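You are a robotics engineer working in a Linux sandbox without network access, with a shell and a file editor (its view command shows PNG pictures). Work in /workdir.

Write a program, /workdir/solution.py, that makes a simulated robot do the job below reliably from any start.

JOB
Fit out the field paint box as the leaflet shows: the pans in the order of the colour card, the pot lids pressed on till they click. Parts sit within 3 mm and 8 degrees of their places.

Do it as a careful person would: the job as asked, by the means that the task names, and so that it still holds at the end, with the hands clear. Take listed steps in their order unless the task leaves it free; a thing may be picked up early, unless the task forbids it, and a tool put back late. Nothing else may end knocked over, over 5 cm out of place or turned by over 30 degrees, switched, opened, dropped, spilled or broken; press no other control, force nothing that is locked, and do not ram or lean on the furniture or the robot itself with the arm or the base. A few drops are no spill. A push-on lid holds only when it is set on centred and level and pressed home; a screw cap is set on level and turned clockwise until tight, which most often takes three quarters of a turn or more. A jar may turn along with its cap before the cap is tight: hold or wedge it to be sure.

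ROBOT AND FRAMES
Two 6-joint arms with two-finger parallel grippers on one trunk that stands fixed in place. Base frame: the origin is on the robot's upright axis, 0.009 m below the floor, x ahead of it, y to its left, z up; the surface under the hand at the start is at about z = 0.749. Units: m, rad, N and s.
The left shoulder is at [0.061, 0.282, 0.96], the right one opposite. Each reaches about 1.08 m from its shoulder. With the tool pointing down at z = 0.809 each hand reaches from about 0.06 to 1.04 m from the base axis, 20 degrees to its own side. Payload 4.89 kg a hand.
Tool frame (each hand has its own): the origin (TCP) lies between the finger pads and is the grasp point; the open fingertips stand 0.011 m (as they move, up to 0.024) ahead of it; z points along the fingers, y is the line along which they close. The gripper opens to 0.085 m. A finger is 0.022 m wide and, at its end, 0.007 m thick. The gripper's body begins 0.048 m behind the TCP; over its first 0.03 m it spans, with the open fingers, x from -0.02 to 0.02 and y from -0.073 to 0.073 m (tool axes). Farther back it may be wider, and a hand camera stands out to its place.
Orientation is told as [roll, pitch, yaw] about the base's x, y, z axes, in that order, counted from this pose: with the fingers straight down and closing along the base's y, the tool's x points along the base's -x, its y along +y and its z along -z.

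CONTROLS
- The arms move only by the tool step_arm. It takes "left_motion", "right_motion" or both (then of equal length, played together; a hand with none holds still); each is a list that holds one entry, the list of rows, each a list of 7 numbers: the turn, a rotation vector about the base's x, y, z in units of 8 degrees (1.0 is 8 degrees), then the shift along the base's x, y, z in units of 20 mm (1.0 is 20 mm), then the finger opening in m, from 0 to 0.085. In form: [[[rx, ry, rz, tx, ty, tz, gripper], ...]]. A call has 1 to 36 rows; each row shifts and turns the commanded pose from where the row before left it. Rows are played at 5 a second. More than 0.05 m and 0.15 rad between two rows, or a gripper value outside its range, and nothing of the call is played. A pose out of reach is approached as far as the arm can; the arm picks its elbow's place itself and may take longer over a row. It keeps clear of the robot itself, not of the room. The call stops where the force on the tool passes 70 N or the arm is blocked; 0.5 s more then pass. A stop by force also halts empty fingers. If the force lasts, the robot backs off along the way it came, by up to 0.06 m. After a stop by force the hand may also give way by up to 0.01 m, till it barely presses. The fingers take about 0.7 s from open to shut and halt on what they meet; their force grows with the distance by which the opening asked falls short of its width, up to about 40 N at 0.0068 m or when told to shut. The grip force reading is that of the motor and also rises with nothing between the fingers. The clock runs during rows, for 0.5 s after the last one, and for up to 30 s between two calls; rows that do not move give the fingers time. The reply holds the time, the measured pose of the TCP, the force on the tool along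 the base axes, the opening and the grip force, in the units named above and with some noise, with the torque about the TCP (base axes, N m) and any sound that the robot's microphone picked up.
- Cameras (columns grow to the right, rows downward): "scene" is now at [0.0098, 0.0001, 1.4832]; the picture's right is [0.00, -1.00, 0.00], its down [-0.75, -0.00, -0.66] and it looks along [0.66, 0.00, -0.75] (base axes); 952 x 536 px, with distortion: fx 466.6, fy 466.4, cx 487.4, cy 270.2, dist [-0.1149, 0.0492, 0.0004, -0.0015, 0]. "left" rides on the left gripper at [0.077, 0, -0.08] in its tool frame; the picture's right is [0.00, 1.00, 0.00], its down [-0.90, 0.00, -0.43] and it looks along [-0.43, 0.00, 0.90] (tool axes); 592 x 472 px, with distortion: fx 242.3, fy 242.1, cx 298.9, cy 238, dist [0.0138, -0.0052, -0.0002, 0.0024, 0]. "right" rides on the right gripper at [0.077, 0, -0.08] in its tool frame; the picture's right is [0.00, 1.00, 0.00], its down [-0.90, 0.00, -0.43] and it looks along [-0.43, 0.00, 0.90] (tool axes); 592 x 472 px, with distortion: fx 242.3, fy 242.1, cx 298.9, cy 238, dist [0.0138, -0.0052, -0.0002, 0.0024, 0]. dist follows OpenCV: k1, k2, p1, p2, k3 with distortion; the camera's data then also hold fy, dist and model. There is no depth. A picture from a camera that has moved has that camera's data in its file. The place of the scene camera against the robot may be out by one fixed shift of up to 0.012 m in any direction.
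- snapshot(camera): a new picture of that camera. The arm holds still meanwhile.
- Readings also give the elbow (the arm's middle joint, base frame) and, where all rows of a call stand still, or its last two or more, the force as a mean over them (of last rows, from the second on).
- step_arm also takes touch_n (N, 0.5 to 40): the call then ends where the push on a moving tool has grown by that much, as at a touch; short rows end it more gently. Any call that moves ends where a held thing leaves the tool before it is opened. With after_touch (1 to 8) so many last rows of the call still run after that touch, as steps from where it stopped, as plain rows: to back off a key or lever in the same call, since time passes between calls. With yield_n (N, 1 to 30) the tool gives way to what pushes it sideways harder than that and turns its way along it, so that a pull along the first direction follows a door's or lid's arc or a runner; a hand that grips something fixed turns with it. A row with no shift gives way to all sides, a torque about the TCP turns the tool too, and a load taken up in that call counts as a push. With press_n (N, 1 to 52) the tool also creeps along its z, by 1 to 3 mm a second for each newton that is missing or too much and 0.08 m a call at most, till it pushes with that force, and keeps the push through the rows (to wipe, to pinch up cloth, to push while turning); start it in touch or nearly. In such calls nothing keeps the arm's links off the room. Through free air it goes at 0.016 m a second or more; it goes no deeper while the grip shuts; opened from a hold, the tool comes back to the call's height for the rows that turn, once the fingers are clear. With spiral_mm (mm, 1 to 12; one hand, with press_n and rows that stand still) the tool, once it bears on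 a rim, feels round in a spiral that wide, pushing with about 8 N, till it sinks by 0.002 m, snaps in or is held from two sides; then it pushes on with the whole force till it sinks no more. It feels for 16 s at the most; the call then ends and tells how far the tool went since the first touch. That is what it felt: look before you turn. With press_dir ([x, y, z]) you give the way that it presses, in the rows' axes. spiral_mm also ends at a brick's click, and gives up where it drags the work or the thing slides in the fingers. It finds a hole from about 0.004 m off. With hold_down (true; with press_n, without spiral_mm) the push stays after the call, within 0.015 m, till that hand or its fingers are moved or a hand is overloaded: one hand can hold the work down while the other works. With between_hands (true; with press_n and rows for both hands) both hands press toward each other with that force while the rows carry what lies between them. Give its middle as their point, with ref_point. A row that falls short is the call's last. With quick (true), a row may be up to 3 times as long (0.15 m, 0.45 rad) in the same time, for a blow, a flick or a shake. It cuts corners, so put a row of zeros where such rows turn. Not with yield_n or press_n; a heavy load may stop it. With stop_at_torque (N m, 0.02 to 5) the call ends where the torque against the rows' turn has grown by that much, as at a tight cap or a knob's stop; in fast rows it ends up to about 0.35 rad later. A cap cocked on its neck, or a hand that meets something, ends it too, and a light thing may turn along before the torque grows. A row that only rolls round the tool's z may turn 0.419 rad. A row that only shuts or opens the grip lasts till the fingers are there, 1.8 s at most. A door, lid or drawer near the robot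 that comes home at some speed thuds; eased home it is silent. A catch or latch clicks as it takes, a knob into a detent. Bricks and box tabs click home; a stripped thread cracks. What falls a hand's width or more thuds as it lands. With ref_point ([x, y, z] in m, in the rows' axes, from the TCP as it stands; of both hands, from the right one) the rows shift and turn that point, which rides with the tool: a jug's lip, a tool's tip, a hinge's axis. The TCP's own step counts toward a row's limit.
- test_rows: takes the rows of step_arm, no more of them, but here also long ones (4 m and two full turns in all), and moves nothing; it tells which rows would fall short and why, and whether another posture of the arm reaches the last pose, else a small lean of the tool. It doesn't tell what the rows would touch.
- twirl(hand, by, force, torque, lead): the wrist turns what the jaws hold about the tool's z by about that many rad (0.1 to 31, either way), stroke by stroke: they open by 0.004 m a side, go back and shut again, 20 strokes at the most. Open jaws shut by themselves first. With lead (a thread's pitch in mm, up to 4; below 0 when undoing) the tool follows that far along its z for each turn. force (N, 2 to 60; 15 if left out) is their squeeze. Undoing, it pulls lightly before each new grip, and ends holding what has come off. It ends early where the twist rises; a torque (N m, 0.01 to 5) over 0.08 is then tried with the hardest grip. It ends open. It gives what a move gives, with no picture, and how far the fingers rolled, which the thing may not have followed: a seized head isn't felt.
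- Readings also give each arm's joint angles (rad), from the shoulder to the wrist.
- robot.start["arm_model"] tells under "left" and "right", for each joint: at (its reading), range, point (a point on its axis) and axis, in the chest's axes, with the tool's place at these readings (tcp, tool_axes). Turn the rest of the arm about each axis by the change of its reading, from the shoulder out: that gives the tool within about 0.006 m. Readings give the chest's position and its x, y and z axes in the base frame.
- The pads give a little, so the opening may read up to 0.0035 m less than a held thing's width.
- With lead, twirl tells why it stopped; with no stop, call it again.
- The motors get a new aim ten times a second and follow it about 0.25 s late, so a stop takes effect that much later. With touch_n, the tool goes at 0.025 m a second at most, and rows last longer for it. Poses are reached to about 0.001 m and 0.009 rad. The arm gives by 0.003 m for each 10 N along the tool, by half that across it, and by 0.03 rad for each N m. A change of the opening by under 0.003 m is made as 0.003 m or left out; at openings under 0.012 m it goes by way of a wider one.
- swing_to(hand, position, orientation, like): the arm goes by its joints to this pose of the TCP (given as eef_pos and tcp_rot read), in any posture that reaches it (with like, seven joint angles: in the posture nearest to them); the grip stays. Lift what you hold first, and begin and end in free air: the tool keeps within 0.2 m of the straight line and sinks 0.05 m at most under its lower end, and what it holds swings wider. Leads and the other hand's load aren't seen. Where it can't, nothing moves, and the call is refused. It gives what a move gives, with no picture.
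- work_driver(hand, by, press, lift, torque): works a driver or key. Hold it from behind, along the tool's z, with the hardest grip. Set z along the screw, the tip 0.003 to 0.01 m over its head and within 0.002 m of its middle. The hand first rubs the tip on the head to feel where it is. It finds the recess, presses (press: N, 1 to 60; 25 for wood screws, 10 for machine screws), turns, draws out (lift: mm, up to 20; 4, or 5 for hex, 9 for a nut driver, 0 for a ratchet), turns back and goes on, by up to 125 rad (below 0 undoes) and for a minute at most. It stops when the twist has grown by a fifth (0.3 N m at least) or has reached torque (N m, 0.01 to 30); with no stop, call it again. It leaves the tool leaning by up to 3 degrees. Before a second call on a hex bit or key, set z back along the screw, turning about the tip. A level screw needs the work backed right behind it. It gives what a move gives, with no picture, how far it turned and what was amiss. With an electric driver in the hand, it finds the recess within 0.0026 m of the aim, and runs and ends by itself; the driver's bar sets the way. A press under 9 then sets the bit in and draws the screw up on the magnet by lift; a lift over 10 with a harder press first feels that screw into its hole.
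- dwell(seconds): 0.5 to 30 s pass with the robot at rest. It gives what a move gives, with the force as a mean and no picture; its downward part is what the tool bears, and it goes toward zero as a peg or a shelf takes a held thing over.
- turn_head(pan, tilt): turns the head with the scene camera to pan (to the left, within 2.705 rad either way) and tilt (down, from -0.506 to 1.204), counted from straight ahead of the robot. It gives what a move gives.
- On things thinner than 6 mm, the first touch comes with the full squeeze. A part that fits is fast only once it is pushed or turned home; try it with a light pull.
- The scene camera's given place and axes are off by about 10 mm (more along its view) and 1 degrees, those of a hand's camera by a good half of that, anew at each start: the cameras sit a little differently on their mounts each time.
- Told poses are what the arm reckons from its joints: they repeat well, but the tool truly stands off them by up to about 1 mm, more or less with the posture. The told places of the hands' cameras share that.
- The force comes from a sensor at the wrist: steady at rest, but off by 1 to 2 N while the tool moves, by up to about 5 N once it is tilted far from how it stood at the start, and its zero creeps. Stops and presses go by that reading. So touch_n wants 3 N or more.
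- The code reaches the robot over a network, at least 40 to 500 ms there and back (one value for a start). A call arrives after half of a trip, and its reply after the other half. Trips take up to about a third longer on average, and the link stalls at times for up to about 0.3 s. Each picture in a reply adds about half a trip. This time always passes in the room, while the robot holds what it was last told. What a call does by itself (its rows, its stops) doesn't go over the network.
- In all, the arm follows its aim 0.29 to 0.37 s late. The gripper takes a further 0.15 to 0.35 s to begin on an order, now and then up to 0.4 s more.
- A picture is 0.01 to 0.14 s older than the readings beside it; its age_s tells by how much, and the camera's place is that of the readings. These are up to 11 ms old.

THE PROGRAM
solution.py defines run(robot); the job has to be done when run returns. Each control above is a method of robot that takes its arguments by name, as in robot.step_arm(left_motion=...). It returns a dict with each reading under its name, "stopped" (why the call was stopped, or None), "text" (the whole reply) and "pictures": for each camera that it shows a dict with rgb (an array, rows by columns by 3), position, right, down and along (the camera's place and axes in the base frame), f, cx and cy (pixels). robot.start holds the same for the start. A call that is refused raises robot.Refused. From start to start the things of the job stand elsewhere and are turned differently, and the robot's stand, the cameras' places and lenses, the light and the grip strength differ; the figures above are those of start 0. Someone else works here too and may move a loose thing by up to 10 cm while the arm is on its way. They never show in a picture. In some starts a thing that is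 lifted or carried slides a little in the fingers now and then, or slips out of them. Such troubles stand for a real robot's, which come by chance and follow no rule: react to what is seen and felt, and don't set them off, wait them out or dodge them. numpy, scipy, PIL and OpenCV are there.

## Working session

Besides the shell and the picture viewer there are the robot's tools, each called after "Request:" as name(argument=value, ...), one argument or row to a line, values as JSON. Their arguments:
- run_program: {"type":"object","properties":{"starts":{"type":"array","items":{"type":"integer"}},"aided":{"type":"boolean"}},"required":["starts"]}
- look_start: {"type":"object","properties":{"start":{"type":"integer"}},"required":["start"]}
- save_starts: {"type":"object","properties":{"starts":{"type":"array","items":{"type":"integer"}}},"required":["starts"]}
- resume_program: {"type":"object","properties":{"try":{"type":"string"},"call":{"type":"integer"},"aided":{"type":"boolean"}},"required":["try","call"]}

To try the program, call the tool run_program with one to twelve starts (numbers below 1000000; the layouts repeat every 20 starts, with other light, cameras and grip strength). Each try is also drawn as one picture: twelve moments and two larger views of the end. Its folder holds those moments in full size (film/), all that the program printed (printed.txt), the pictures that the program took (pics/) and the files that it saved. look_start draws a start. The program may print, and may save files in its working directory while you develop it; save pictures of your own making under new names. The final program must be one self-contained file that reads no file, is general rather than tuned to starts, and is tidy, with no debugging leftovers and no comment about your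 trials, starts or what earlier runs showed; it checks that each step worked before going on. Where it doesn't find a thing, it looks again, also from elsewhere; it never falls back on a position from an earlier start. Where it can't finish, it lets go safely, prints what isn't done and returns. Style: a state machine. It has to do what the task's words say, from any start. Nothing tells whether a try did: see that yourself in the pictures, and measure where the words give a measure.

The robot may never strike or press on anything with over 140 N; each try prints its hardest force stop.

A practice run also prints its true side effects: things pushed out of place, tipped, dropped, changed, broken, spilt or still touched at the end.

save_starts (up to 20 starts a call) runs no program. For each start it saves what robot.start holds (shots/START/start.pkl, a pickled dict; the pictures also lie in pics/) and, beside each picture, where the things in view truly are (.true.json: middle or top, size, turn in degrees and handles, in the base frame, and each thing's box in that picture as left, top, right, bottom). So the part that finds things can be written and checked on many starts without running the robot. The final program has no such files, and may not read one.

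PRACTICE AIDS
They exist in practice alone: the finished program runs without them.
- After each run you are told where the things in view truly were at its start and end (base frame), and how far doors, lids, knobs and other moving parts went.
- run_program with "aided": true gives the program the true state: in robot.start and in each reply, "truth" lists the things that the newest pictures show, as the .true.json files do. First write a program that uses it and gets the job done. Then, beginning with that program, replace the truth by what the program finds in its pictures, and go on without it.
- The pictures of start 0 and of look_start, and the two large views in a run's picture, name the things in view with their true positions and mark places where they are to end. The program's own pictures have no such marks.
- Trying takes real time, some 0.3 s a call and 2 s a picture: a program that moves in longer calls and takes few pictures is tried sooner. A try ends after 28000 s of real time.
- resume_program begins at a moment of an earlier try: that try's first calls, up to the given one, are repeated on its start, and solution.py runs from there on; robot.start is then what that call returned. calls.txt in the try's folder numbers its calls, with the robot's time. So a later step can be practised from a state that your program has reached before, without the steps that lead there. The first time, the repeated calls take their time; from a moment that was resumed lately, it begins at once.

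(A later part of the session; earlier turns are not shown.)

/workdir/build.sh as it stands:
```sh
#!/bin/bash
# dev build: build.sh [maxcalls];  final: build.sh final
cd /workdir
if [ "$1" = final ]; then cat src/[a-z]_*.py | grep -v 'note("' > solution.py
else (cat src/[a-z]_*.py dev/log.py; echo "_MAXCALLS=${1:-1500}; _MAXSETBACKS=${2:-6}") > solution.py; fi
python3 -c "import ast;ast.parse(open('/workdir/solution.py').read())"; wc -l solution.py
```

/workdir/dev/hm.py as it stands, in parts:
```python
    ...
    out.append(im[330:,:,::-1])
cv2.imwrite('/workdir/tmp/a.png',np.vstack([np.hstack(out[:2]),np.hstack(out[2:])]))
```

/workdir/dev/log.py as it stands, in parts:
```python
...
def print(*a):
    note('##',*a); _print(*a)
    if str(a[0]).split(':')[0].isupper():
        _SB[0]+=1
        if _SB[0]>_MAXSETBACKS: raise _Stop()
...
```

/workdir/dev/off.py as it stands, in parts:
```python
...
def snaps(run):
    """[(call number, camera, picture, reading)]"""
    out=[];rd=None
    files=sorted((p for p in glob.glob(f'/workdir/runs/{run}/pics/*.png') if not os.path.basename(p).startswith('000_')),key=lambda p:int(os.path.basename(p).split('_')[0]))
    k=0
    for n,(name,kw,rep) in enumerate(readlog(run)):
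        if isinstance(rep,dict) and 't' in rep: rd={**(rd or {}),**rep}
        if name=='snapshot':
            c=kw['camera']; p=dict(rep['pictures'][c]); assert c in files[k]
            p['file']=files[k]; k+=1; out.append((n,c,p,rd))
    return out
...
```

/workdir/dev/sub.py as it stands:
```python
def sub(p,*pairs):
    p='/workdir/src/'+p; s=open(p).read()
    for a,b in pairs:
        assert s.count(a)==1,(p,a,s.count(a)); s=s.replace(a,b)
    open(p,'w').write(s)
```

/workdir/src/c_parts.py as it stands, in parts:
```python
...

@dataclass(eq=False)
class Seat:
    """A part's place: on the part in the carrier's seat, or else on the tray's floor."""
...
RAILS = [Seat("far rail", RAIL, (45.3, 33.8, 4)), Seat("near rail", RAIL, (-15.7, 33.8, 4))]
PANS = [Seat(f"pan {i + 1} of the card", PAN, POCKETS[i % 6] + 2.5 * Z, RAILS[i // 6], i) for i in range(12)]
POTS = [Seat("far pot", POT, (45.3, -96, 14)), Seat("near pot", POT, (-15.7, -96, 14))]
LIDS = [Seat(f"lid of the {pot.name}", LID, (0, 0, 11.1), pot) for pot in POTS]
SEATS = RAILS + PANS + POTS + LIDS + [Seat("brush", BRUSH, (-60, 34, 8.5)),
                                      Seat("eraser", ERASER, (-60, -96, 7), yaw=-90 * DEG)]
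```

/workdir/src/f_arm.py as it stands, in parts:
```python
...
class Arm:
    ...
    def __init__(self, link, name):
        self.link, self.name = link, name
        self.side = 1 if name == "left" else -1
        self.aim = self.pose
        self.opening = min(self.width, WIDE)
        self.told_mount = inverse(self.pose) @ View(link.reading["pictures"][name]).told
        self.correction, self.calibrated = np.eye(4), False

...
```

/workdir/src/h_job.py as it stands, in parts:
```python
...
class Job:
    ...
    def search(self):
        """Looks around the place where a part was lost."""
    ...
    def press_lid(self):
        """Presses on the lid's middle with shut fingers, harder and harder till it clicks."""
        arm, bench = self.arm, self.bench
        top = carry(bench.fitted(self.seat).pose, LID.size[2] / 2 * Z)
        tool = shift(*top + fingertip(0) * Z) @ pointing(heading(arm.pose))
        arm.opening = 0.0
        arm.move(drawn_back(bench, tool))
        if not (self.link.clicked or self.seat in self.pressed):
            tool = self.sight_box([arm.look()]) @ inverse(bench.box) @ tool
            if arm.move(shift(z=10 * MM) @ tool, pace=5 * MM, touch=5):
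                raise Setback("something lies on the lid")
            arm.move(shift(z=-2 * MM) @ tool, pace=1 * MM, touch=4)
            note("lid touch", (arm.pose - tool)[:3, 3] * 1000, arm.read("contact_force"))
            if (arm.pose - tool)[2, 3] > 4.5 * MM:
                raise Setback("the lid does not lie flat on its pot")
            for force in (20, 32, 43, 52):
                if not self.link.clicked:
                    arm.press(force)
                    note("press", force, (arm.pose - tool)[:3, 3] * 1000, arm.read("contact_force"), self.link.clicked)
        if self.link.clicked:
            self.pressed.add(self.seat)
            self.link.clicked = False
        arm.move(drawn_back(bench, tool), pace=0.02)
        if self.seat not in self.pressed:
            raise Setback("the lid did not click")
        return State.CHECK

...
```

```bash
            return State.SEARCH
        return State.FINISH

    def finish(self):
        if self.hold is not None:
            self.put_down()
        if self.bench:
            self.rise()
        for arm in self.arms:
            self.park(arm)
        return State.DONE


def run(robot):
    Job(robot).run()
E
python3 - <<'E'
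from sub import sub
sub('e_find.py',('''    Returns the camera's correction, the box's pose, and the typical miss in pixels."""''','''    Returns the camera's correction and the box's pose, or None if the views do not agree."""'''),
('''    return *unpack(values), float(np.median(abs(misses(values))))''','''    return unpack(values) if np.percentile(abs(misses(values)), 85) < 1.5 else None'''))
sub('f_arm.py',('''    def viewpoint(self, point, yaw, pitch, range_, off_axis=0.0):
        """The tool pose from which the point shows at this range, off_axis above the picture's middle."""
        camera = pointing(yaw, pitch) @ self.told_mount @ self.correction @ turn(x=off_axis)''','''    def viewpoint(self, point, yaw, pitch, range_):
        """The tool pose from which the point shows at this range, clear of the fingers."""
        camera = pointing(yaw, pitch) @ self.told_mount @ self.correction @ turn(x=12 * DEG)'''))
s=open('log.py').read().replace("seated={s.name:p for s,p in b.seated.items()}","seated=[s.name for s in b.seated]"); open('log.py','w').write(s)
s=open('off.py').read().replace("B.seated={SE[k]:p for k,p in s['seated'].items()}","B.seated=[SE[k] for k in s['seated']]")
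s+='''def job(r):
    j=Job.__new__(Job); j.bench,j.part,j.seat,j.hold,j.card=r.bench,r.part,r.seat,r.hold,r.card
    return j
def vw(S,n): return mkview(S[n]['snap'],S[n]['corr'].get(S[n]['snap'][1],np.eye(4)))
'''
open('off.py','w').write(s)
E
cat > t14.py <<'E'
from off import *
for run in ('013_start2','013_start8'):
    S=states(run)
    for n,s in S.items():
        if 'insert' in s['stack']:
            r=revive(s); t=time.time(); q=in_fingers(r.part.kind,r.view.tool,r.hold,r.view)
            print(n,r.part.kind.name,round(q.share,2),untwist(inverse(r.view.tool)@q.pose@inverse(frame(r.hold[:3,:3])))*np.repeat([1000,1/DEG],3)-np.r_[r.hold[:3,3]*1000,0,0,0],round(time.time()-t,1))
import off
S=states('013_start8')
for n in list(S)[-3:]:
    r=revive(S[n]); b=spot_box(r.view,r.bench.box@shift(.02,.03),0.12,[0],np.arange(-10,11,2)*DEG,r.bench.seated); print(n,None if b is None else untwist(inverse(r.bench.box)@b)*1000)
for run,a,b in (('013_start8',712,724),('013_start8',668,681),('013_start2',697,711),('013_start2',224,238)):
    S=states(run); ns=[n for n in S if a<=n<=b]; print(ns); r=revive(S[ns[-1]]); V=[vw(S,n) for n in ns]; j=job(r); box=j.sight_box(V)
    for seat in (SEATS[2:] if a in(712,697) else [PANS[6]]): j.seen_in(seat,V,box,rise=2,lean=5)
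E
OMP_NUM_THREADS=1 python3 t14.py
```

```text
81 rail 0.95 [ 0.14  0.12 -0.   -0.   -0.05 -0.07] 0.0
96 rail 0.91 [-0.7   0.25 -0.01 -0.   -0.11  0.21] 0.0
110 pan 0.98 [-0.02  0.06  0.    0.   -0.01 -0.  ] 0.0
125 pan 0.92 [-0.03  0.42 -0.    0.   -0.01  0.06] 0.0
140 pan 0.97 [ 0.1   0.09  0.    0.   -0.    0.03] 0.0
155 pan 0.83 [-0.05 -0.01  0.   -0.   -0.    0.  ] 0.1
169 pan 0.85 [-0.24  0.09 -0.   -0.    0.    0.07] 0.1
203 pan 0.96 [ 0.01 -0.1   0.    0.   -0.01 -0.06] 0.0
218 pan 0.92 [-0.3   0.45 -0.    0.   -0.01  0.05] 0.0
546 pan 0.83 [-0.5   0.22 -0.    0.01 -0.   -0.13] 0.1
561 pan 0.89 [-0.3   0.38 -0.   -0.    0.    0.19] 0.1
576 pan 0.97 [ 0.31  0.08  0.    0.    0.   -0.05] 0.0
590 pan 0.95 [-0.08  0.26  0.    0.   -0.    0.08] 0.0
605 pan 0.9 [-0.39  0.25 -0.    0.    0.    0.03] 0.1
620 pot 0.79 [-0.12  0.18 -0.    0.    0.01  0.07] 0.2
635 pot 0.81 [-0.35  0.09 -0.    0.    0.02 -0.01] 0.2
650 lid 0.81 [-0.37 -0.01 -0.   -0.    0.01 -0.  ] 0.1
683 lid 0.72 [-0.11 -0.09 -0.   -0.   -0.01 -0.  ] 0.1
688 lid 0.81 [-0.22  0.15 -0.01 -0.    0.   -0.  ] 0.1
693 lid 0.82 [ 0.89 -0.05 -1.17  0.05  3.46  0.04] 0.1
720 brush 0.7 [-0.07  0.12  0.   -0.    0.01 -0.12] 0.2
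735 eraser 0.75 [ 0.12 -0.11  0.   -0.    0.    0.12] 0.1
741 eraser 0.74 [-0.43  0.4  -0.67  0.03 -1.42  0.  ] 0.1
747 eraser 0.72 [ 0.2  -0.28 -0.02 -0.01 -0.01 -0.03] 0.1
80 rail 0.95 [-0.31 -0.08 -0.01 -0.   -0.09 -0.03] 0.0
95 rail 0.93 [-0.33  0.09 -0.01 -0.   -0.11  0.08] 0.0
109 pan 0.96 [-0.84  0.33 -0.01  0.   -0.    0.  ] 0.0
124 pan 0.76 [ 0.64  0.05  0.01  0.   -0.01 -0.12] 0.1
139 pan 0.88 [-0.48 -0.11 -0.   -0.   -0.   -0.04] 0.1
154 pan 0.94 [-0.3   0.4  -0.    0.01 -0.   -0.02] 0.0
168 pan 0.88 [-0.54  0.51 -0.    0.01 -0.   -0.  ] 0.1
183 pan 0.96 [-0.24  0.22 -0.    0.   -0.    0.04] 0.0
198 pan 0.92 [-0.73  0.16 -0.01  0.    0.   -0.01] 0.0
213 pan 0.76 [-0.32  0.27 -0.    0.   -0.    0.01] 0.1
228 pan 0.94 [-0.31  0.2  -0.    0.   -0.01  0.07] 0.0
243 pan 0.94 [-0.24  0.12 -0.   -0.   -0.    0.07] 0.0
257 pan 0.93 [ 0.06  0.18 -0.    0.   -0.01 -0.06] 0.0
271 pan 0.96 [-1.34  0.26 -0.1   0.03 -0.39 -0.06] 0.0
285 pot 0.83 [-0.3   0.12 -0.    0.    0.01  0.05] 0.2
311 pot 0.81 [0.2  0.29 0.   0.01 0.   0.05] 0.2
326 pot 0.82 [-0.2   0.27 -0.    0.01  0.01 -0.07] 0.2
341 lid 0.78 [-0.35  0.12 -0.   -0.    0.   -0.  ] 0.1
661 lid 0.89 [-1.03 -0.33  0.1   0.08  2.17 -0.03] 0.1
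666 lid 0.85 [-0.    0.01 -0.   -0.    0.01 -0.  ] 0.1
690 brush 0.78 [ 0.06  0.04 -0.    0.   -0.   -0.17] 0.2
706 eraser 0.82 [ 0.14  0.22 -0.    0.   -0.    0.03] 0.1
733 eraser 0.81 [-0.13  0.41 -0.    0.    0.   -0.01] 0.1
741 None
744 None
747 None
[715, 718, 721, 724]
box 0.9963866102620318 2372.908505166707 [0.47 0.15 0.22]
sits pan 1 of the card 4 0.9617859490013239 [ 0.76 -0.33 -0.89  0.24 -0.4  -0.27]
sits pan 2 of the card 4 0.972641229816817 [ 0.75 -0.07 -0.77  0.32 -0.81  0.01]
sits pan 3 of the card 4 0.9572662905445796 [ 0.75 -0.61 -0.7   0.82 -1.06 -0.31]
sits pan 4 of the card 4 0.9776677910858015 [ 0.5  -0.57 -0.72  0.3  -1.02 -0.18]
sits pan 5 of the card 4 0.9699119449501439 [ 0.74 -0.75 -0.45  1.25 -1.8  -0.67]
sits pan 6 of the card 4 0.9706425943328818 [ 0.7  -0.85 -0.69 -0.01 -1.2  -0.07]
sits pan 7 of the card 4 0.9639649395456149 [ 0.68 -0.14 -0.86  1.1  -0.66 -0.43]
sits pan 8 of the card 4 0.9647753775670418 [ 0.57 -0.52 -0.71  0.66 -0.79 -0.75]
sits pan 9 of the card 4 0.9718169081391359 [ 0.6  -0.54 -0.83  0.59 -0.52 -0.  ]
sits pan 10 of the card 4 0.9407663346392927 [ 0.61 -0.56 -0.67  0.97 -0.81 -0.31]
sits pan 11 of the card 4 0.9422085908906777 [ 0.35 -0.66 -0.7   1.18 -0.68 -0.61]
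sits pan 12 of the card 4 0.9463424659072793 [ 0.37 -0.52 -1.03  0.68 -0.51 -0.07]
sits far pot 4 0.40261359949967784 [ 1.03 -0.76 -0.88 -1.82 -0.73 -1.76]
sits near pot 4 0.8929512282596905 [-0.09  0.13 -0.33  0.15  1.14 -0.47]
sits lid of the far pot 4 0.563060823566336 [ 1.13 -0.23 -0.46 -0.03 -1.12 -0.35]
sits lid of the near pot 4 0.300675138513857 [-0.12 -0.65  0.38  8.86  0.58  0.38]
sits brush 4 0.8891643447031153 [ 0.67 -0.34  1.68 -0.56 -0.    0.01]
sits eraser 4 0.9438490854522074 [ 0.44  0.26 -0.81  2.34 -0.54 -0.27]
[672, 675, 678, 681]
box 0.9962552385889135 4728.400107017562 [ 0.33  0.   -0.04]
sits pan 7 of the card 4 0.9909493009938964 [ 0.6  -0.79 -0.15  0.8   0.16  0.29]
[702, 705, 708, 711]
box 0.9805041303289544 5255.780347445134 [ 0.25 -0.06  0.16]
sits pan 1 of the card 4 0.9697023942855262 [ 0.4  -0.35 -0.55  0.68 -0.27 -0.29]
sits pan 2 of the card 4 0.9689732630963919 [ 0.32 -0.68 -0.42  0.53 -0.49 -0.27]
sits pan 3 of the card 4 0.9766537289732662 [ 0.41 -0.38 -0.42  0.86 -0.5  -0.2 ]
sits pan 4 of the card 4 0.980917109522793 [ 0.49 -0.55 -0.55  0.77 -1.01 -0.44]
sits pan 5 of the card 4 0.9848763506748878 [-0.13 -0.19 -0.87  1.26 -1.02 -0.64]
sits pan 6 of the card 4 0.9817865444680766 [-0.27 -0.13 -0.85  0.79 -0.68 -0.16]
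sits pan 7 of the card 4 0.9555270002524218 [ 0.37 -0.99 -0.04  1.08  0.02 -0.22]
sits pan 8 of the card 4 0.9563587101772206 [ 0.56 -0.95 -0.19  0.59  0.29  0.17]
sits pan 9 of the card 4 0.969356680981615 [ 0.17 -0.59 -0.37  0.34  0.76  0.63]
sits pan 10 of the card 4 0.9728685521083044 [ 0.56 -0.55 -0.52  0.9   0.45  0.08]
sits pan 11 of the card 4 0.9750532658788953 [-0.19 -0.47 -0.69  0.88  0.53  0.14]
sits pan 12 of the card 4 0.9866616235228981 [ 0.21 -0.53 -0.74  0.8   0.05 -0.32]
sits far pot 4 0.1797828947710909 [ 0.21 -0.67 -0.87 -1.66 -1.46 -0.09]
sits near pot 4 0.8350538375588457 [-0.4  -0.11 -0.27  0.18 -0.69 -0.25]
sits lid of the far pot 4 0.7069683291145791 [-0.57  0.97  6.14  1.04  3.36  0.12]
sits lid of the near pot 4 0.3560643483560391 [-0.06 -1.19 -4.73 -3.08 -4.76 -0.13]
sits brush 4 0.11109643866651248 [-0.55 -0.52 -1.15  2.07 -0.04 -2.43]
sits eraser 4 0.4439635369911824 [ 0.06  0.75  1.55 -0.64 -0.16 -1.39]
[227, 230, 233, 236]
box 1.0000000000000002 4423.421701782855 [ 0.26 -0.14  0.27]
sits pan 7 of the card 4 0.9933932152805238 [ 0.3  -0.63 -0.55  0.02 -0.53 -0.07]
```

```bash
cd /workdir/dev && python3 - <<'E'
from sub import sub
sub('c_parts.py',('POCKETS[i % 6] + 2.5 * Z','POCKETS[i % 6] + 2 * Z'),('(-60, 34, 8.5)','(-60, 34, 9)'))
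sub('g_plan.py',('@dataclass\nclass Grasp','@dataclass(eq=False)\nclass Grasp'))
E
cd .. && ./build.sh 1000 8 && python3 -m pyflakes solution.py
```

```text
1588 solution.py
python3.13: No module named pyflakes
```

Request:
run_program(
  starts=[0,3,9,18],
)

```text
start 0: the program ran to its end; ended at 811 s after 418 calls; force stops 0; side effects: none; picture: runs/015_start0/film.png
truly, at the start (base frame, m): pan rail middle [0.842, 0.298, 0.762], turned -33.0 degrees; pan rail middle [0.742, -0.305, 0.762], turned 89.0 degrees; yellow watercolour pan middle [0.469, -0.132, 0.756], turned 154.0 degrees; orange watercolour pan middle [0.457, 0.245, 0.756], turned 105.0 degrees; red watercolour pan middle [0.573, -0.408, 0.762], turned -128.0 degrees; pink watercolour pan middle [0.638, 0.264, 0.765], turned 92.0 degrees; purple watercolour pan middle [0.454, -0.023, 0.756], turned -24.0 degrees; blue watercolour pan middle [0.586, -0.225, 0.765], turned -178.0 degrees; teal watercolour pan middle [0.577, 0.408, 0.765], turned -138.0 degrees; green watercolour pan middle [0.65, -0.283, 0.765], turned 74.0 degrees; beige watercolour pan middle [0.593, 0.222, 0.765], turned -105.0 degrees; brown watercolour pan middle [0.46, -0.255, 0.756], turned -114.0 degrees; grey watercolour pan middle [0.594, -0.293, 0.765], turned -89.0 degrees; black watercolour pan middle [0.553, 0.322, 0.765], turned 29.0 degrees; water pot middle [0.689, 0.326, 0.772], turned -28.0 degrees; water pot middle [0.81, -0.319, 0.772], turned 55.0 degrees
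truly, at the end (base frame, m): pan rail middle [0.646, 0.042, 0.768], turned 90.0 degrees; pan rail middle [0.585, 0.043, 0.768], turned 90.0 degrees; yellow watercolour pan middle [0.647, 0.107, 0.774], turned -90.0 degrees; orange watercolour pan middle [0.647, 0.082, 0.774], turned -90.0 degrees; red watercolour pan middle [0.646, 0.055, 0.774], turned -90.0 degrees; pink watercolour pan middle [0.646, 0.029, 0.774], turned -90.0 degrees; purple watercolour pan middle [0.646, 0.003, 0.774], turned 90.0 degrees; blue watercolour pan middle [0.647, -0.022, 0.774], turned -90.0 degrees; teal watercolour pan middle [0.586, 0.107, 0.774], turned -90.0 degrees; green watercolour pan middle [0.586, 0.082, 0.774], turned 90.0 degrees; beige watercolour pan middle [0.586, 0.056, 0.774], turned -90.0 degrees; brown watercolour pan middle [0.586, 0.03, 0.774], turned -90.0 degrees; grey watercolour pan middle [0.586, 0.004, 0.774], turned 90.0 degrees; black watercolour pan middle [0.585, -0.022, 0.774], turned 90.0 degrees; water pot middle [0.585, -0.087, 0.778], turned 90.0 degrees; water pot middle [0.646, -0.088, 0.778], turned 180.0 degrees
The paint box is fitted out.
real 565 cpu 56

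start 3: the program ran to its end; ended at 1089 s after 658 calls; force stops 0; side effects: none; picture: runs/015_start3/film.png
truly, at the start (base frame, m): pan rail middle [0.537, 0.436, 0.756], turned -171.0 degrees; pan rail middle [0.63, -0.225, 0.756], turned -86.0 degrees; yellow watercolour pan middle [0.327, -0.273, 0.75], turned 29.0 degrees; orange watercolour pan middle [0.387, 0.308, 0.759], turned 152.0 degrees; red watercolour pan middle [0.301, -0.047, 0.75], turned -69.0 degrees; pink watercolour pan middle [0.283, 0.142, 0.75], turned 146.0 degrees; purple watercolour pan middle [0.31, 0.364, 0.759], turned -79.0 degrees; blue watercolour pan middle [0.313, -0.133, 0.75], turned 15.0 degrees; teal watercolour pan middle [0.454, 0.232, 0.759], turned -83.0 degrees; green watercolour pan middle [0.479, -0.261, 0.759], turned -97.0 degrees; beige watercolour pan middle [0.367, 0.393, 0.759], turned 135.0 degrees; brown watercolour pan middle [0.553, -0.392, 0.756], turned -174.0 degrees; grey watercolour pan middle [0.411, -0.273, 0.759], turned -69.0 degrees; black watercolour pan middle [0.264, 0.336, 0.75], turned 69.0 degrees; water pot middle [0.575, 0.317, 0.766], turned -133.0 degrees; water pot middle [0.72, -0.247, 0.766], turned 137.0 degrees
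truly, at the end (base frame, m): pan rail middle [0.427, 0.047, 0.762], turned -83.0 degrees; pan rail middle [0.487, 0.054, 0.762], turned 97.0 degrees; yellow watercolour pan middle [0.48, 0.118, 0.768], turned 97.0 degrees; orange watercolour pan middle [0.483, 0.092, 0.768], turned -83.0 degrees; red watercolour pan middle [0.486, 0.067, 0.768], turned 97.0 degrees; pink watercolour pan middle [0.489, 0.041, 0.768], turned -83.0 degrees; purple watercolour pan middle [0.492, 0.015, 0.768], turned -83.0 degrees; blue watercolour pan middle [0.495, -0.01, 0.768], turned 96.0 degrees; teal watercolour pan middle [0.42, 0.111, 0.768], turned 97.0 degrees; green watercolour pan middle [0.423, 0.086, 0.768], turned -83.0 degrees; beige watercolour pan middle [0.426, 0.06, 0.768], turned -83.0 degrees; brown watercolour pan middle [0.429, 0.034, 0.768], turned -83.0 degrees; grey watercolour pan middle [0.432, 0.009, 0.768], turned 96.0 degrees; black watercolour pan middle [0.434, -0.018, 0.768], turned 97.0 degrees; water pot middle [0.442, -0.082, 0.772], turned 7.0 degrees; water pot middle [0.502, -0.075, 0.772], turned -83.0 degrees
PICK: the fingers did not close on the pan
INSERT: the left arm stopped in row 22 (left hand): the held thing left the tool; the commanded pose is now the measured one
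SET_ASIDE: the left arm stopped in row 8 (left hand): the held thing left the tool; the commanded pose is now the measured one
PICK: the left arm stopped in row 5 (left hand): the held thing left the tool; the commanded pose is now the measured one
INSERT: the left arm stopped in row 5 (left hand): the held thing left the tool; the commanded pose is now the measured one
The paint box is fitted out.
real 810 cpu 82

start 9: the program ran to its end; ended at 945 s after 512 calls; force stops 0; side effects: none; picture: runs/015_start9/film.png
truly, at the start (base frame, m): pan rail middle [0.841, 0.213, 0.746], turned 134.0 degrees; pan rail middle [0.754, -0.319, 0.746], turned -97.0 degrees; yellow watercolour pan middle [0.666, -0.226, 0.749], turned 121.0 degrees; orange watercolour pan middle [0.552, 0.329, 0.749], turned -75.0 degrees; red watercolour pan middle [0.659, -0.447, 0.749], turned 131.0 degrees; pink watercolour pan middle [0.488, 0.159, 0.74], turned -41.0 degrees; purple watercolour pan middle [0.49, 0.252, 0.74], turned 148.0 degrees; blue watercolour pan middle [0.491, -0.247, 0.745], turned 80.0 degrees; teal watercolour pan middle [0.608, 0.332, 0.749], turned 25.0 degrees; green watercolour pan middle [0.668, -0.374, 0.749], turned -44.0 degrees; beige watercolour pan middle [0.644, 0.203, 0.749], turned -93.0 degrees; brown watercolour pan middle [0.474, -0.108, 0.74], turned -151.0 degrees; grey watercolour pan middle [0.542, -0.345, 0.749], turned -86.0 degrees; black watercolour pan middle [0.514, 0.216, 0.743], turned 168.0 degrees; water pot middle [0.749, 0.116, 0.756], turned -66.0 degrees; water pot middle [0.821, -0.253, 0.756], turned 58.0 degrees
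truly, at the end (base frame, m): pan rail middle [0.665, -0.018, 0.752], turned -94.0 degrees; pan rail middle [0.604, -0.014, 0.752], turned -94.0 degrees; yellow watercolour pan middle [0.67, 0.046, 0.758], turned -94.0 degrees; orange watercolour pan middle [0.667, 0.02, 0.758], turned 86.0 degrees; red watercolour pan middle [0.666, -0.005, 0.758], turned -94.0 degrees; pink watercolour pan middle [0.664, -0.032, 0.758], turned 86.0 degrees; purple watercolour pan middle [0.662, -0.057, 0.758], turned -94.0 degrees; blue watercolour pan middle [0.661, -0.083, 0.758], turned -94.0 degrees; teal watercolour pan middle [0.609, 0.05, 0.758], turned 86.0 degrees; green watercolour pan middle [0.607, 0.025, 0.758], turned 86.0 degrees; beige watercolour pan middle [0.605, -0.002, 0.758], turned -94.0 degrees; brown watercolour pan middle [0.604, -0.027, 0.758], turned -94.0 degrees; grey watercolour pan middle [0.602, -0.053, 0.758], turned 86.0 degrees; black watercolour pan middle [0.6, -0.08, 0.758], turned 86.0 degrees; water pot middle [0.595, -0.144, 0.762], turned -4.0 degrees; water pot middle [0.656, -0.148, 0.762], turned 177.0 degrees
INSERT: the right arm stopped in row 10 (right hand): the held thing left the tool; the commanded pose is now the measured one
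The paint box is fitted out.
real 654 cpu 67

start 18: the program ran to its end; ended at 1226 s after 619 calls; force stops 0; side effects: none; picture: runs/015_start18/film.png
truly, at the start (base frame, m): pan rail middle [0.609, 0.286, 0.758], turned 5.0 degrees; pan rail middle [0.651, -0.152, 0.758], turned -87.0 degrees; yellow watercolour pan middle [0.441, -0.361, 0.752], turned -83.0 degrees; orange watercolour pan middle [0.377, 0.416, 0.761], turned -38.0 degrees; red watercolour pan middle [0.346, -0.047, 0.752], turned -9.0 degrees; pink watercolour pan middle [0.432, 0.254, 0.761], turned -136.0 degrees; purple watercolour pan middle [0.287, 0.445, 0.752], turned 121.0 degrees; blue watercolour pan middle [0.329, 0.05, 0.752], turned 5.0 degrees; teal watercolour pan middle [0.298, 0.267, 0.752], turned -32.0 degrees; green watercolour pan middle [0.535, -0.208, 0.761], turned -20.0 degrees; beige watercolour pan middle [0.319, 0.16, 0.752], turned 179.0 degrees; brown watercolour pan middle [0.373, -0.098, 0.755], turned -22.0 degrees; grey watercolour pan middle [0.416, -0.275, 0.761], turned -38.0 degrees; black watercolour pan middle [0.326, 0.348, 0.757], turned -61.0 degrees; water pot middle [0.691, 0.386, 0.768], turned -53.0 degrees; water pot middle [0.702, -0.058, 0.768], turned -166.0 degrees
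truly, at the end (base frame, m): pan rail middle [0.51, 0.128, 0.764], turned 96.0 degrees; pan rail middle [0.45, 0.122, 0.764], turned 96.0 degrees; yellow watercolour pan middle [0.503, 0.193, 0.77], turned 96.0 degrees; orange watercolour pan middle [0.506, 0.167, 0.77], turned 96.0 degrees; red watercolour pan middle [0.509, 0.141, 0.77], turned 96.0 degrees; pink watercolour pan middle [0.512, 0.115, 0.77], turned -84.0 degrees; purple watercolour pan middle [0.514, 0.089, 0.77], turned 96.0 degrees; blue watercolour pan middle [0.518, 0.064, 0.77], turned 97.0 degrees; teal watercolour pan middle [0.443, 0.186, 0.77], turned 96.0 degrees; green watercolour pan middle [0.446, 0.161, 0.77], turned 96.0 degrees; beige watercolour pan middle [0.448, 0.135, 0.77], turned -83.0 degrees; brown watercolour pan middle [0.451, 0.11, 0.77], turned 96.0 degrees; grey watercolour pan middle [0.454, 0.083, 0.77], turned 96.0 degrees; black watercolour pan middle [0.457, 0.058, 0.77], turned 96.0 degrees; water pot middle [0.464, -0.008, 0.774], turned 6.0 degrees; water pot middle [0.524, -0.001, 0.774], turned -84.0 degrees
SET_ASIDE: the pan did not stay as it was put down
INSERT: the left arm stopped in row 13 (left hand): the held thing left the tool; the commanded pose is now the measured one
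The paint box is fitted out.
real 825 cpu 70
```

```bash
cd /workdir/dev && cat > s.py <<'E'
"""s.py runprefix : anomalies and stats; also tmp/a.png with the end views"""
import sys,glob,re,numpy as np,collections,cv2,os
np.set_printoptions(suppress=True,linewidth=170,precision=2)
ST=collections.defaultdict(list); ims=[]
for d in sorted(glob.glob(f'/workdir/runs/{sys.argv[1]}*')):
    print('==',d.split('/')[-1]); kind=None; last=None
    for l in open(d+'/notes.txt'):
        l=l.rstrip(); w=l.split()
        if len(w)<2 or not w[0].isdigit(): continue
        v=[float(x) for x in re.findall(r'-?\d+\.\d+',l)]; k=w[1]; odd=True
        if k=='plan':
            kind=next((x for x in ('lid','pan','rail','pot','brush','eraser') if x in w),'other'); odd='aside' in w or v[0]>3 or v[2]>1; aside='aside' in w
        elif k=='found': odd=int(w[0])>75 or v[0]<(0.88 if w[2] not in('pot','brush') else 0.8) or v[4]>1
        elif k=='calibrated': odd=int(w[0])>75
        elif k=='pre': odd=v[0]<0.7 or max(map(abs,v[1:4]))>1.3; ST['pre '+kind].append(v)
        elif k=='gripped': odd=abs(v[0])>1.1 or v[1]<12 or max(map(abs,v[2:5]))>4.5 or max(map(abs,v[5:]))>1.7
        elif k=='in': odd=v[0]<0.68 or max(map(abs,v[1:4]))>1.6 or abs(v[5])>1.5; ST['in '+kind].append(v)
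        elif k=='box': odd=v[0]<0.75 or max(map(abs,v[2:]))>1.3
        elif k=='lowered':
            odd=max(map(abs,v[:2]))>1.3 or not -2<v[2]<(3.5 if kind=='lid' else 1.5)
            if not aside: ST['low '+kind].append(v[:3])
        elif k=='sits':
            kk=next(x for x in ('lid','pan','rail','pot','brush','eraser') if x in w); nv=int(re.search(r' (\d) \d\.\d\d ',l)[1])
            odd=v[0]<0.7 or max(map(abs,v[1:4]))>1.5 or max(map(abs,v[4:]))>3.5; ST[f'sits{min(nv,2)} '+kk].append(v)
        elif k=='lid': odd=False; ST['lid touch'].append(v[:3])
        elif k=='press':
            odd=False
            if 'True' in l: ST['click'].append([float(w[2])]+v)
        if odd: print('  ',l.split('; the comm')[0][:170])
    p=sorted(glob.glob(d+'/pics/*.png'),key=lambda p:int(os.path.basename(p).split('_')[0]))[-4]
    im=np.ascontiguousarray(cv2.imread(p)[::-1,::-1]); im=cv2.resize(im[150:,60:540],None,fx=1.3,fy=1.3,interpolation=cv2.INTER_CUBIC); cv2.putText(im,d.split('/')[-1],(5,20),0,.7,(0,255,255),2); ims.append(im)
if 'stats' in sys.argv:
    for k in sorted(ST): a=np.array(ST[k]); print(k,len(a),'mean',a.mean(0),'sd',a.std(0),'min0',a[:,0].min())
c=min(3,len(ims)) if len(ims)!=4 else 2; ims+=[ims[0]*0]*(-len(ims)%c)
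cv2.imwrite('/workdir/tmp/a.png',np.vstack([np.hstack(ims[i:i+c]) for i in range(0,len(ims),c)]))
E
python3 s.py 015 stats
```

```text
== 015_start0
   36 found rail 0.84 [239.85 290.24 -2.34] 0.00
   36 found pan 0.85 [-25.40 398.80 0.62] 0.00
   70 found lid 1.00 [-106.88 -357.13 -4.21] 21.09
   70 found pan 0.83 [-25.45 -417.48 -1.87] 27.41
   132 plan pan 3 of the card right 5.18 yaw 58.69 lean 19.10 aside 5
   155 aside 1.00 [-0.64 0.26 0.22]
   228 sits pan 7 of the card 1 0.89 [-0.09 -1.60 -0.15 -1.01 0.06 0.11]
   341 in hand 0.82 [-0.71 -0.31 -0.00 0.09 1.66 -0.01]
   355 plan lid of the near pot right 0.38 yaw -14.82 lean 21.09  0
   394 gripped -0.80 11.70 [-0.30 0.20 3.30] [0.40 -0.05 0.68]
   418 ## The paint box is fitted out.
   418 ## real 565 cpu 56
== 015_start18
   36 found pan 0.99 [-113.31 272.88 -3.05] 18.20
   70 found pan 0.96 [-76.45 -444.75 -8.46] 180.00
   70 found pan 0.87 [-115.18 -175.74 -4.04] 36.48
   97 lowered [-0.20 0.55 2.59] [-0.90 -1.30 -1.00] True
   98 nudge {'yield_n': 2} [-0.13 0.63 -0.12] [1.10 0.00 9.10]
   103 plan None right 15.68 yaw 7.96 lean 55.00 aside 0
   110 in hand 0.82 [1.44 -0.16 1.20 0.35 12.89 -0.26]
   126 aside 0.90 [-0.29 -3.22 0.57]
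   132 paint [[0.73 83.54] [0.00 85.77]] [90.00 90.00]
   134 plan None right 13.21 yaw -89.52 lean 0.00 aside 2
   141 in hand 0.84 [3.12 0.33 3.81 0.04 -21.90 -0.01]
   157 aside 0.16 [3.30 1.59 -0.39]
   157 ## SET_ASIDE: the pan did not stay as it was put down
   170 found pan 1.00 [121.16 -368.25 1.10] 0.00
   234 plan pan 5 of the card left 4.80 yaw 30.77 lean 20.00 aside 3
   257 aside 1.00 [-0.13 0.00 0.37]
   295 ## INSERT: the left arm stopped in row 13 (left hand): the held thing left the tool
   309 found pan 0.96 [-60.36 173.31 0.96] 180.00
   311 plan None left 15.29 yaw 60.53 lean 55.00 aside 0
   334 aside 0.89 [-0.40 0.95 -0.02]
   340 paint [[1.00 83.87] [0.23 83.86]] [90.00 90.00]
   342 plan None left 7.32 yaw 90.26 lean 55.00 aside 0
   365 aside 0.99 [-0.07 0.01 0.43]
   411 plan pan 10 of the card right 0.83 yaw -22.47 lean 36.48  0
   445 plan pan 12 of the card left 4.90 yaw -58.08 lean 20.89 aside 4
   468 aside 0.98 [0.64 0.13 0.20]
   497 sits far pot 1 0.56 [-0.18 -0.22 -0.38 -0.77 0.26 0.18]
   536 lowered [0.63 0.04 6.57] [0.20 0.00 0.00] True
   537 nudge {'yield_n': 2} [0.61 -0.03 1.47] [-0.30 -0.40 9.60]
   556 in hand 0.88 [-0.33 0.29 -0.85 -0.07 3.98 -0.07]
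   588 gripped -0.90 9.10 [-0.90 0.00 -0.20] [-0.21 0.55 0.37]
   592 in hand 0.82 [1.01 0.70 0.07 0.02 7.26 0.08]
   594 lowered [-0.15 -0.68 5.62] [-1.60 -0.30 0.00] True
   595 nudge {'yield_n': 2} [0.80 -0.68 3.03] [-2.90 1.90 8.00]
   598 in hand 0.77 [0.14 -0.27 -1.62 0.11 2.33 -0.38]
   600 lowered [-0.20 -0.49 4.91] [-1.20 0.30 0.10] True
   601 nudge {'yield_n': 2} [0.34 0.25 0.70] [-5.10 -0.10 5.30]
   619 ## The paint box is fitted out.
   619 ## real 825 cpu 70
== 015_start3
   36 found pan 0.87 [-36.15 384.18 0.67] 0.00
   70 found pan 0.83 [59.93 -417.36 -1.50] 29.55
   135 gripped -4.00 0.10 [-0.40 0.50 -0.10] [-0.95 -0.21 -0.27]
   136 ## PICK: the fingers did not close on the pan
   149 found pan 0.98 [-137.91 19.74 -7.95] 0.00
   173 in hand 0.62 [0.49 -0.61 0.00 -0.01 -0.01 -0.03]
   183 plan pan 5 of the card left 4.64 yaw 10.99 lean 20.00 aside 3
   206 aside 0.99 [-0.19 0.01 0.25]
   244 ## INSERT: the left arm stopped in row 22 (left hand): the held thing left the tool
   258 found pan 0.93 [-0.15 163.88 0.82] 180.00
   260 plan None left 15.44 yaw 9.40 lean 55.00 aside 0
   267 in hand 0.73 [-0.74 0.42 2.72 0.01 1.40 0.27]
   283 aside 0.91 [0.63 -1.87 0.13]
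   289 paint [[0.90 84.26] [0.15 84.57]] [90.00 90.00]
   291 plan None left 7.57 yaw -89.14 lean 35.00 aside 1
   297 ## SET_ASIDE: the left arm stopped in row 8 (left hand): the held thing left the tool
   311 found pan 0.91 [144.87 207.38 8.79] 90.00
   317 paint [[0.94 82.29] [0.01 86.10]] [90.00 90.00]
   319 plan None left 7.38 yaw -77.23 lean 35.00 aside 0
   342 aside 0.99 [-0.31 0.28 0.35]
   381 in hand 0.63 [0.46 -0.50 0.00 -0.00 -0.01 -0.04]
   389 plan pan 10 of the card right 4.66 yaw -83.25 lean 9.55 aside 1
   396 in hand 0.88 [-1.68 -0.49 0.82 -0.06 -2.08 0.12]
   412 aside 0.99 [-0.56 -0.21 0.57]
   421 in hand 0.95 [0.23 -0.24 2.25 -0.01 -1.04 -0.05]
   446 plan pan 12 of the card left 4.64 yaw -20.62 lean 20.00 aside 3
   469 aside 0.98 [1.14 -0.15 0.37]
   510 lowered [0.14 0.10 4.24] [-1.10 -0.60 1.10] True
   511 nudge {'yield_n': 2} [-0.12 0.30 -0.06] [-2.30 -0.20 7.60]
   514 sits near pot 1 0.67 [0.16 -0.30 -0.20 -0.51 -0.30 0.80]
   526 lowered [0.07 -0.12 7.22] [0.50 0.30 0.80] True
   527 nudge {'yield_n': 2} [0.38 0.24 6.32] [-0.90 -0.40 9.30]
   532 lowered [0.46 0.39 6.37] [-0.10 0.20 0.90] True
   533 nudge {'yield_n': 2} [0.48 0.53 5.67] [-0.30 -1.40 9.10]
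   538 lowered [-0.18 -0.84 6.78] [0.00 -0.10 0.80] True
   539 nudge {'spiral_mm': 3} [-0.72 -0.55 1.48] [0.00 0.20 2.50]
   559 in hand 0.79 [-0.33 -0.57 0.24 0.03 2.16 -0.02]
   561 lowered [-0.06 -0.29 6.61] [-0.90 -0.30 1.10] True
   562 nudge {'yield_n': 2} [0.58 0.27 0.41] [-1.70 0.10 8.90]
   592 gripped -0.80 11.40 [-1.70 -0.20 3.30] [0.45 -0.21 0.37]
   593 ## PICK: the left arm stopped in row 5 (left hand): the held thing left the tool
   607 found eraser 0.98 [89.04 264.44 0.90] 0.00
   612 gripped -0.80 10.80 [-1.00 -0.80 1.20] [0.05 0.00 -0.12]
   615 ## INSERT: the left arm stopped in row 5 (left hand): the held thing left the tool
   629 found eraser 0.96 [71.57 221.33 0.28] 0.00
   634 gripped -0.80 11.00 [-0.80 -0.50 0.60] [0.20 -0.27 -0.35]
   658 ## The paint box is fitted out.
   658 ## real 810 cpu 82
== 015_start9
   36 found pan 0.94 [-121.32 256.66 -5.98] 90.00
   70 found pan 0.96 [-112.85 -206.01 -3.43] 21.04
   107 paint [[0.04 115.74] [1.00 35.74]] [90.00 90.00]
   109 plan None left 12.53 yaw -11.87 lean 0.00 aside 0
   132 aside 0.94 [0.82 0.43 0.24]
   138 paint [[0.98 104.06] [0.17 102.07]] [90.00 90.00]
   140 plan None left 7.76 yaw -90.04 lean 55.00 aside 0
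   163 aside 1.00 [-0.00 -0.01 0.33]
   232 in hand 0.82 [0.67 -0.17 1.68 -0.05 0.18 0.20]
   239 plan pan 6 of the card right 0.57 yaw 80.66 lean 21.04  0
   246 ## INSERT: the right arm stopped in row 10 (right hand): the held thing left the tool
   260 found pan 0.94 [48.83 -66.48 9.35] 90.00
   266 paint [[0.82 103.08] [0.37 103.47]] [90.00 90.00]
   268 plan None right 12.82 yaw 83.49 lean 35.00 aside 0
   272 gripped 0.00 19.70 [-0.20 -1.20 6.90] [0.19 -0.77 1.06]
   291 aside 1.00 [0.04 -0.36 0.54]
   436 lowered [0.09 -0.19 6.20] [-1.20 -0.60 1.30] True
   437 nudge {'yield_n': 2} [0.19 0.51 -0.30] [-1.30 0.10 8.80]
   492 in hand 0.86 [-0.43 0.27 0.20 0.02 4.90 -0.08]
   512 ## The paint box is fitted out.
   512 ## real 654 cpu 67
click 8 mean [23.    0.2   0.33 -0.28 -5.29  0.74 22.93] sd [5.2  0.3  0.17 0.28 1.48 3.43 5.36] min0 20.0
in brush 4 mean [ 0.75 -0.05  0.12  0.    0.    0.01 -0.06] sd [0.02 0.25 0.16 0.   0.   0.01 0.42] min0 0.72
in eraser 5 mean [ 0.8   0.24  0.09 -0.27  0.03  2.9  -0.07] sd [0.05 0.46 0.35 0.68 0.04 2.83 0.16] min0 0.72
in lid 10 mean [ 0.81 -0.28 -0.08 -0.03  0.01  0.91 -0.01] sd [0.04 0.34 0.26 0.29 0.04 1.29 0.02] min0 0.74
in other 9 mean [ 0.84  0.42  0.08  0.86  0.04 -0.85  0.  ] sd [0.1  1.1  0.19 1.36 0.11 8.44 0.13] min0 0.7
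in pan 54 mean [ 0.89  0.   -0.06  0.1  -0.01 -0.06 -0.  ] sd [0.09 0.43 0.22 0.39 0.01 0.31 0.07] min0 0.62
in pot 8 mean [ 0.79 -0.21  0.04  0.    0.    0.01 -0.02] sd [0.04 0.34 0.13 0.   0.01 0.01 0.04] min0 0.7
in rail 8 mean [ 0.91  0.03  0.01 -0.    0.   -0.03  0.07] sd [0.02 0.43 0.2  0.01 0.   0.07 0.13] min0 0.89
lid touch 8 mean [0.08 0.   1.62] sd [0.25 0.2  0.21] min0 -0.35
low brush 4 mean [-0.04 -0.27  0.74] sd [0.27 0.19 0.39] min0 -0.33
low eraser 5 mean [-0.16 -0.2   2.02] sd [0.31 0.35 2.67] min0 -0.69
low lid 10 mean [ 0.25 -0.26  4.83] sd [0.26 0.37 2.27] min0 -0.18
low pan 48 mean [ 0.35 -0.01 -0.08] sd [0.33 0.38 0.42] min0 -0.44
low pot 8 mean [-0.11  0.1   0.48] sd [0.3  0.28 1.44] min0 -0.62
low rail 8 mean [-0.18  0.16  0.05] sd [0.25 0.27 1.1 ] min0 -0.61
pre brush 4 mean [ 0.83  0.07  0.2  -0.09  0.25] sd [0.02 0.19 0.18 0.01 0.04] min0 0.81
pre eraser 6 mean [ 0.96  0.17 -0.16 -0.06  0.17] sd [0.02 0.21 0.16 0.02 0.14] min0 0.95
pre lid 8 mean [ 0.99 -0.11  0.08  0.09  0.39] sd [0.01 0.55 0.13 0.18 0.26] min0 0.96
pre other 10 mean [ 0.92 -0.05  0.11  0.02  0.56] sd [0.07 0.34 0.29 0.01 0.48] min0 0.77
pre pan 58 mean [0.99 0.06 0.   0.01 0.21] sd [0.02 0.19 0.23 0.05 0.22] min0 0.92
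pre pot 8 mean [ 0.85 -0.05 -0.05 -0.03  0.25] sd [0.04 0.19 0.14 0.02 0.17] min0 0.77
pre rail 8 mean [ 0.94 -0.05  0.11 -0.12  0.16] sd [0.02 0.2  0.15 0.09 0.07] min0 0.91
sits1 brush 4 mean [ 0.86 -0.06  0.06  0.24 -0.6   0.    0.04] sd [0.02 0.45 0.29 0.13 0.07 0.   0.05] min0 0.83
sits1 eraser 4 mean [ 0.86 -0.02 -0.26  0.45 -0.79  0.03 -0.01] sd [0.04 0.39 0.61 0.15 0.58 0.42 0.5 ] min0 0.81
sits1 lid 8 mean [0.95 0.25 0.12 0.23 0.24 0.32 0.07] sd [0.03 0.26 0.77 0.13 0.33 0.46 0.27] min0 0.91
sits1 pan 48 mean [ 0.97  0.26 -0.25  0.08 -0.01 -0.01 -0.03] sd [0.03 0.27 0.43 0.1  0.46 0.07 0.26] min0 0.8
sits1 pot 8 mean [ 0.73 -0.22 -0.23 -0.23 -0.69  0.09 -0.18] sd [0.07 0.29 0.23 0.16 0.42 0.77 1.11] min0 0.56
sits1 rail 8 mean [ 0.93 -0.08 -0.12 -0.34 -0.07 -0.01  0.07] sd [0.02 0.27 0.21 0.32 0.1  0.15 0.14] min0 0.88
sits2 brush 4 mean [ 0.89 -0.03 -0.58  0.69  0.15  0.    0.07] sd [0.01 0.49 0.39 0.3  0.09 0.   0.11] min0 0.88
sits2 eraser 4 mean [ 0.94  0.42 -0.06 -0.47  0.15  0.15 -0.05] sd [0.01 0.19 0.47 0.28 0.43 0.05 0.25] min0 0.93
sits2 lid 8 mean [ 0.95  0.31 -0.31  0.42 -2.25  1.18  0.1 ] sd [0.01 0.21 0.32 0.23 0.43 0.5  0.18] min0 0.93
sits2 pan 48 mean [ 0.98  0.24  0.   -0.2   0.31 -0.22 -0.02] sd [0.01 0.3  0.35 0.28 0.58 0.34 0.22] min0 0.94
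sits2 pot 1 mean [ 0.78 -0.5   0.08  0.1   0.82 -0.53  0.05] sd [0. 0. 0. 0. 0. 0. 0.] min0 0.78
```

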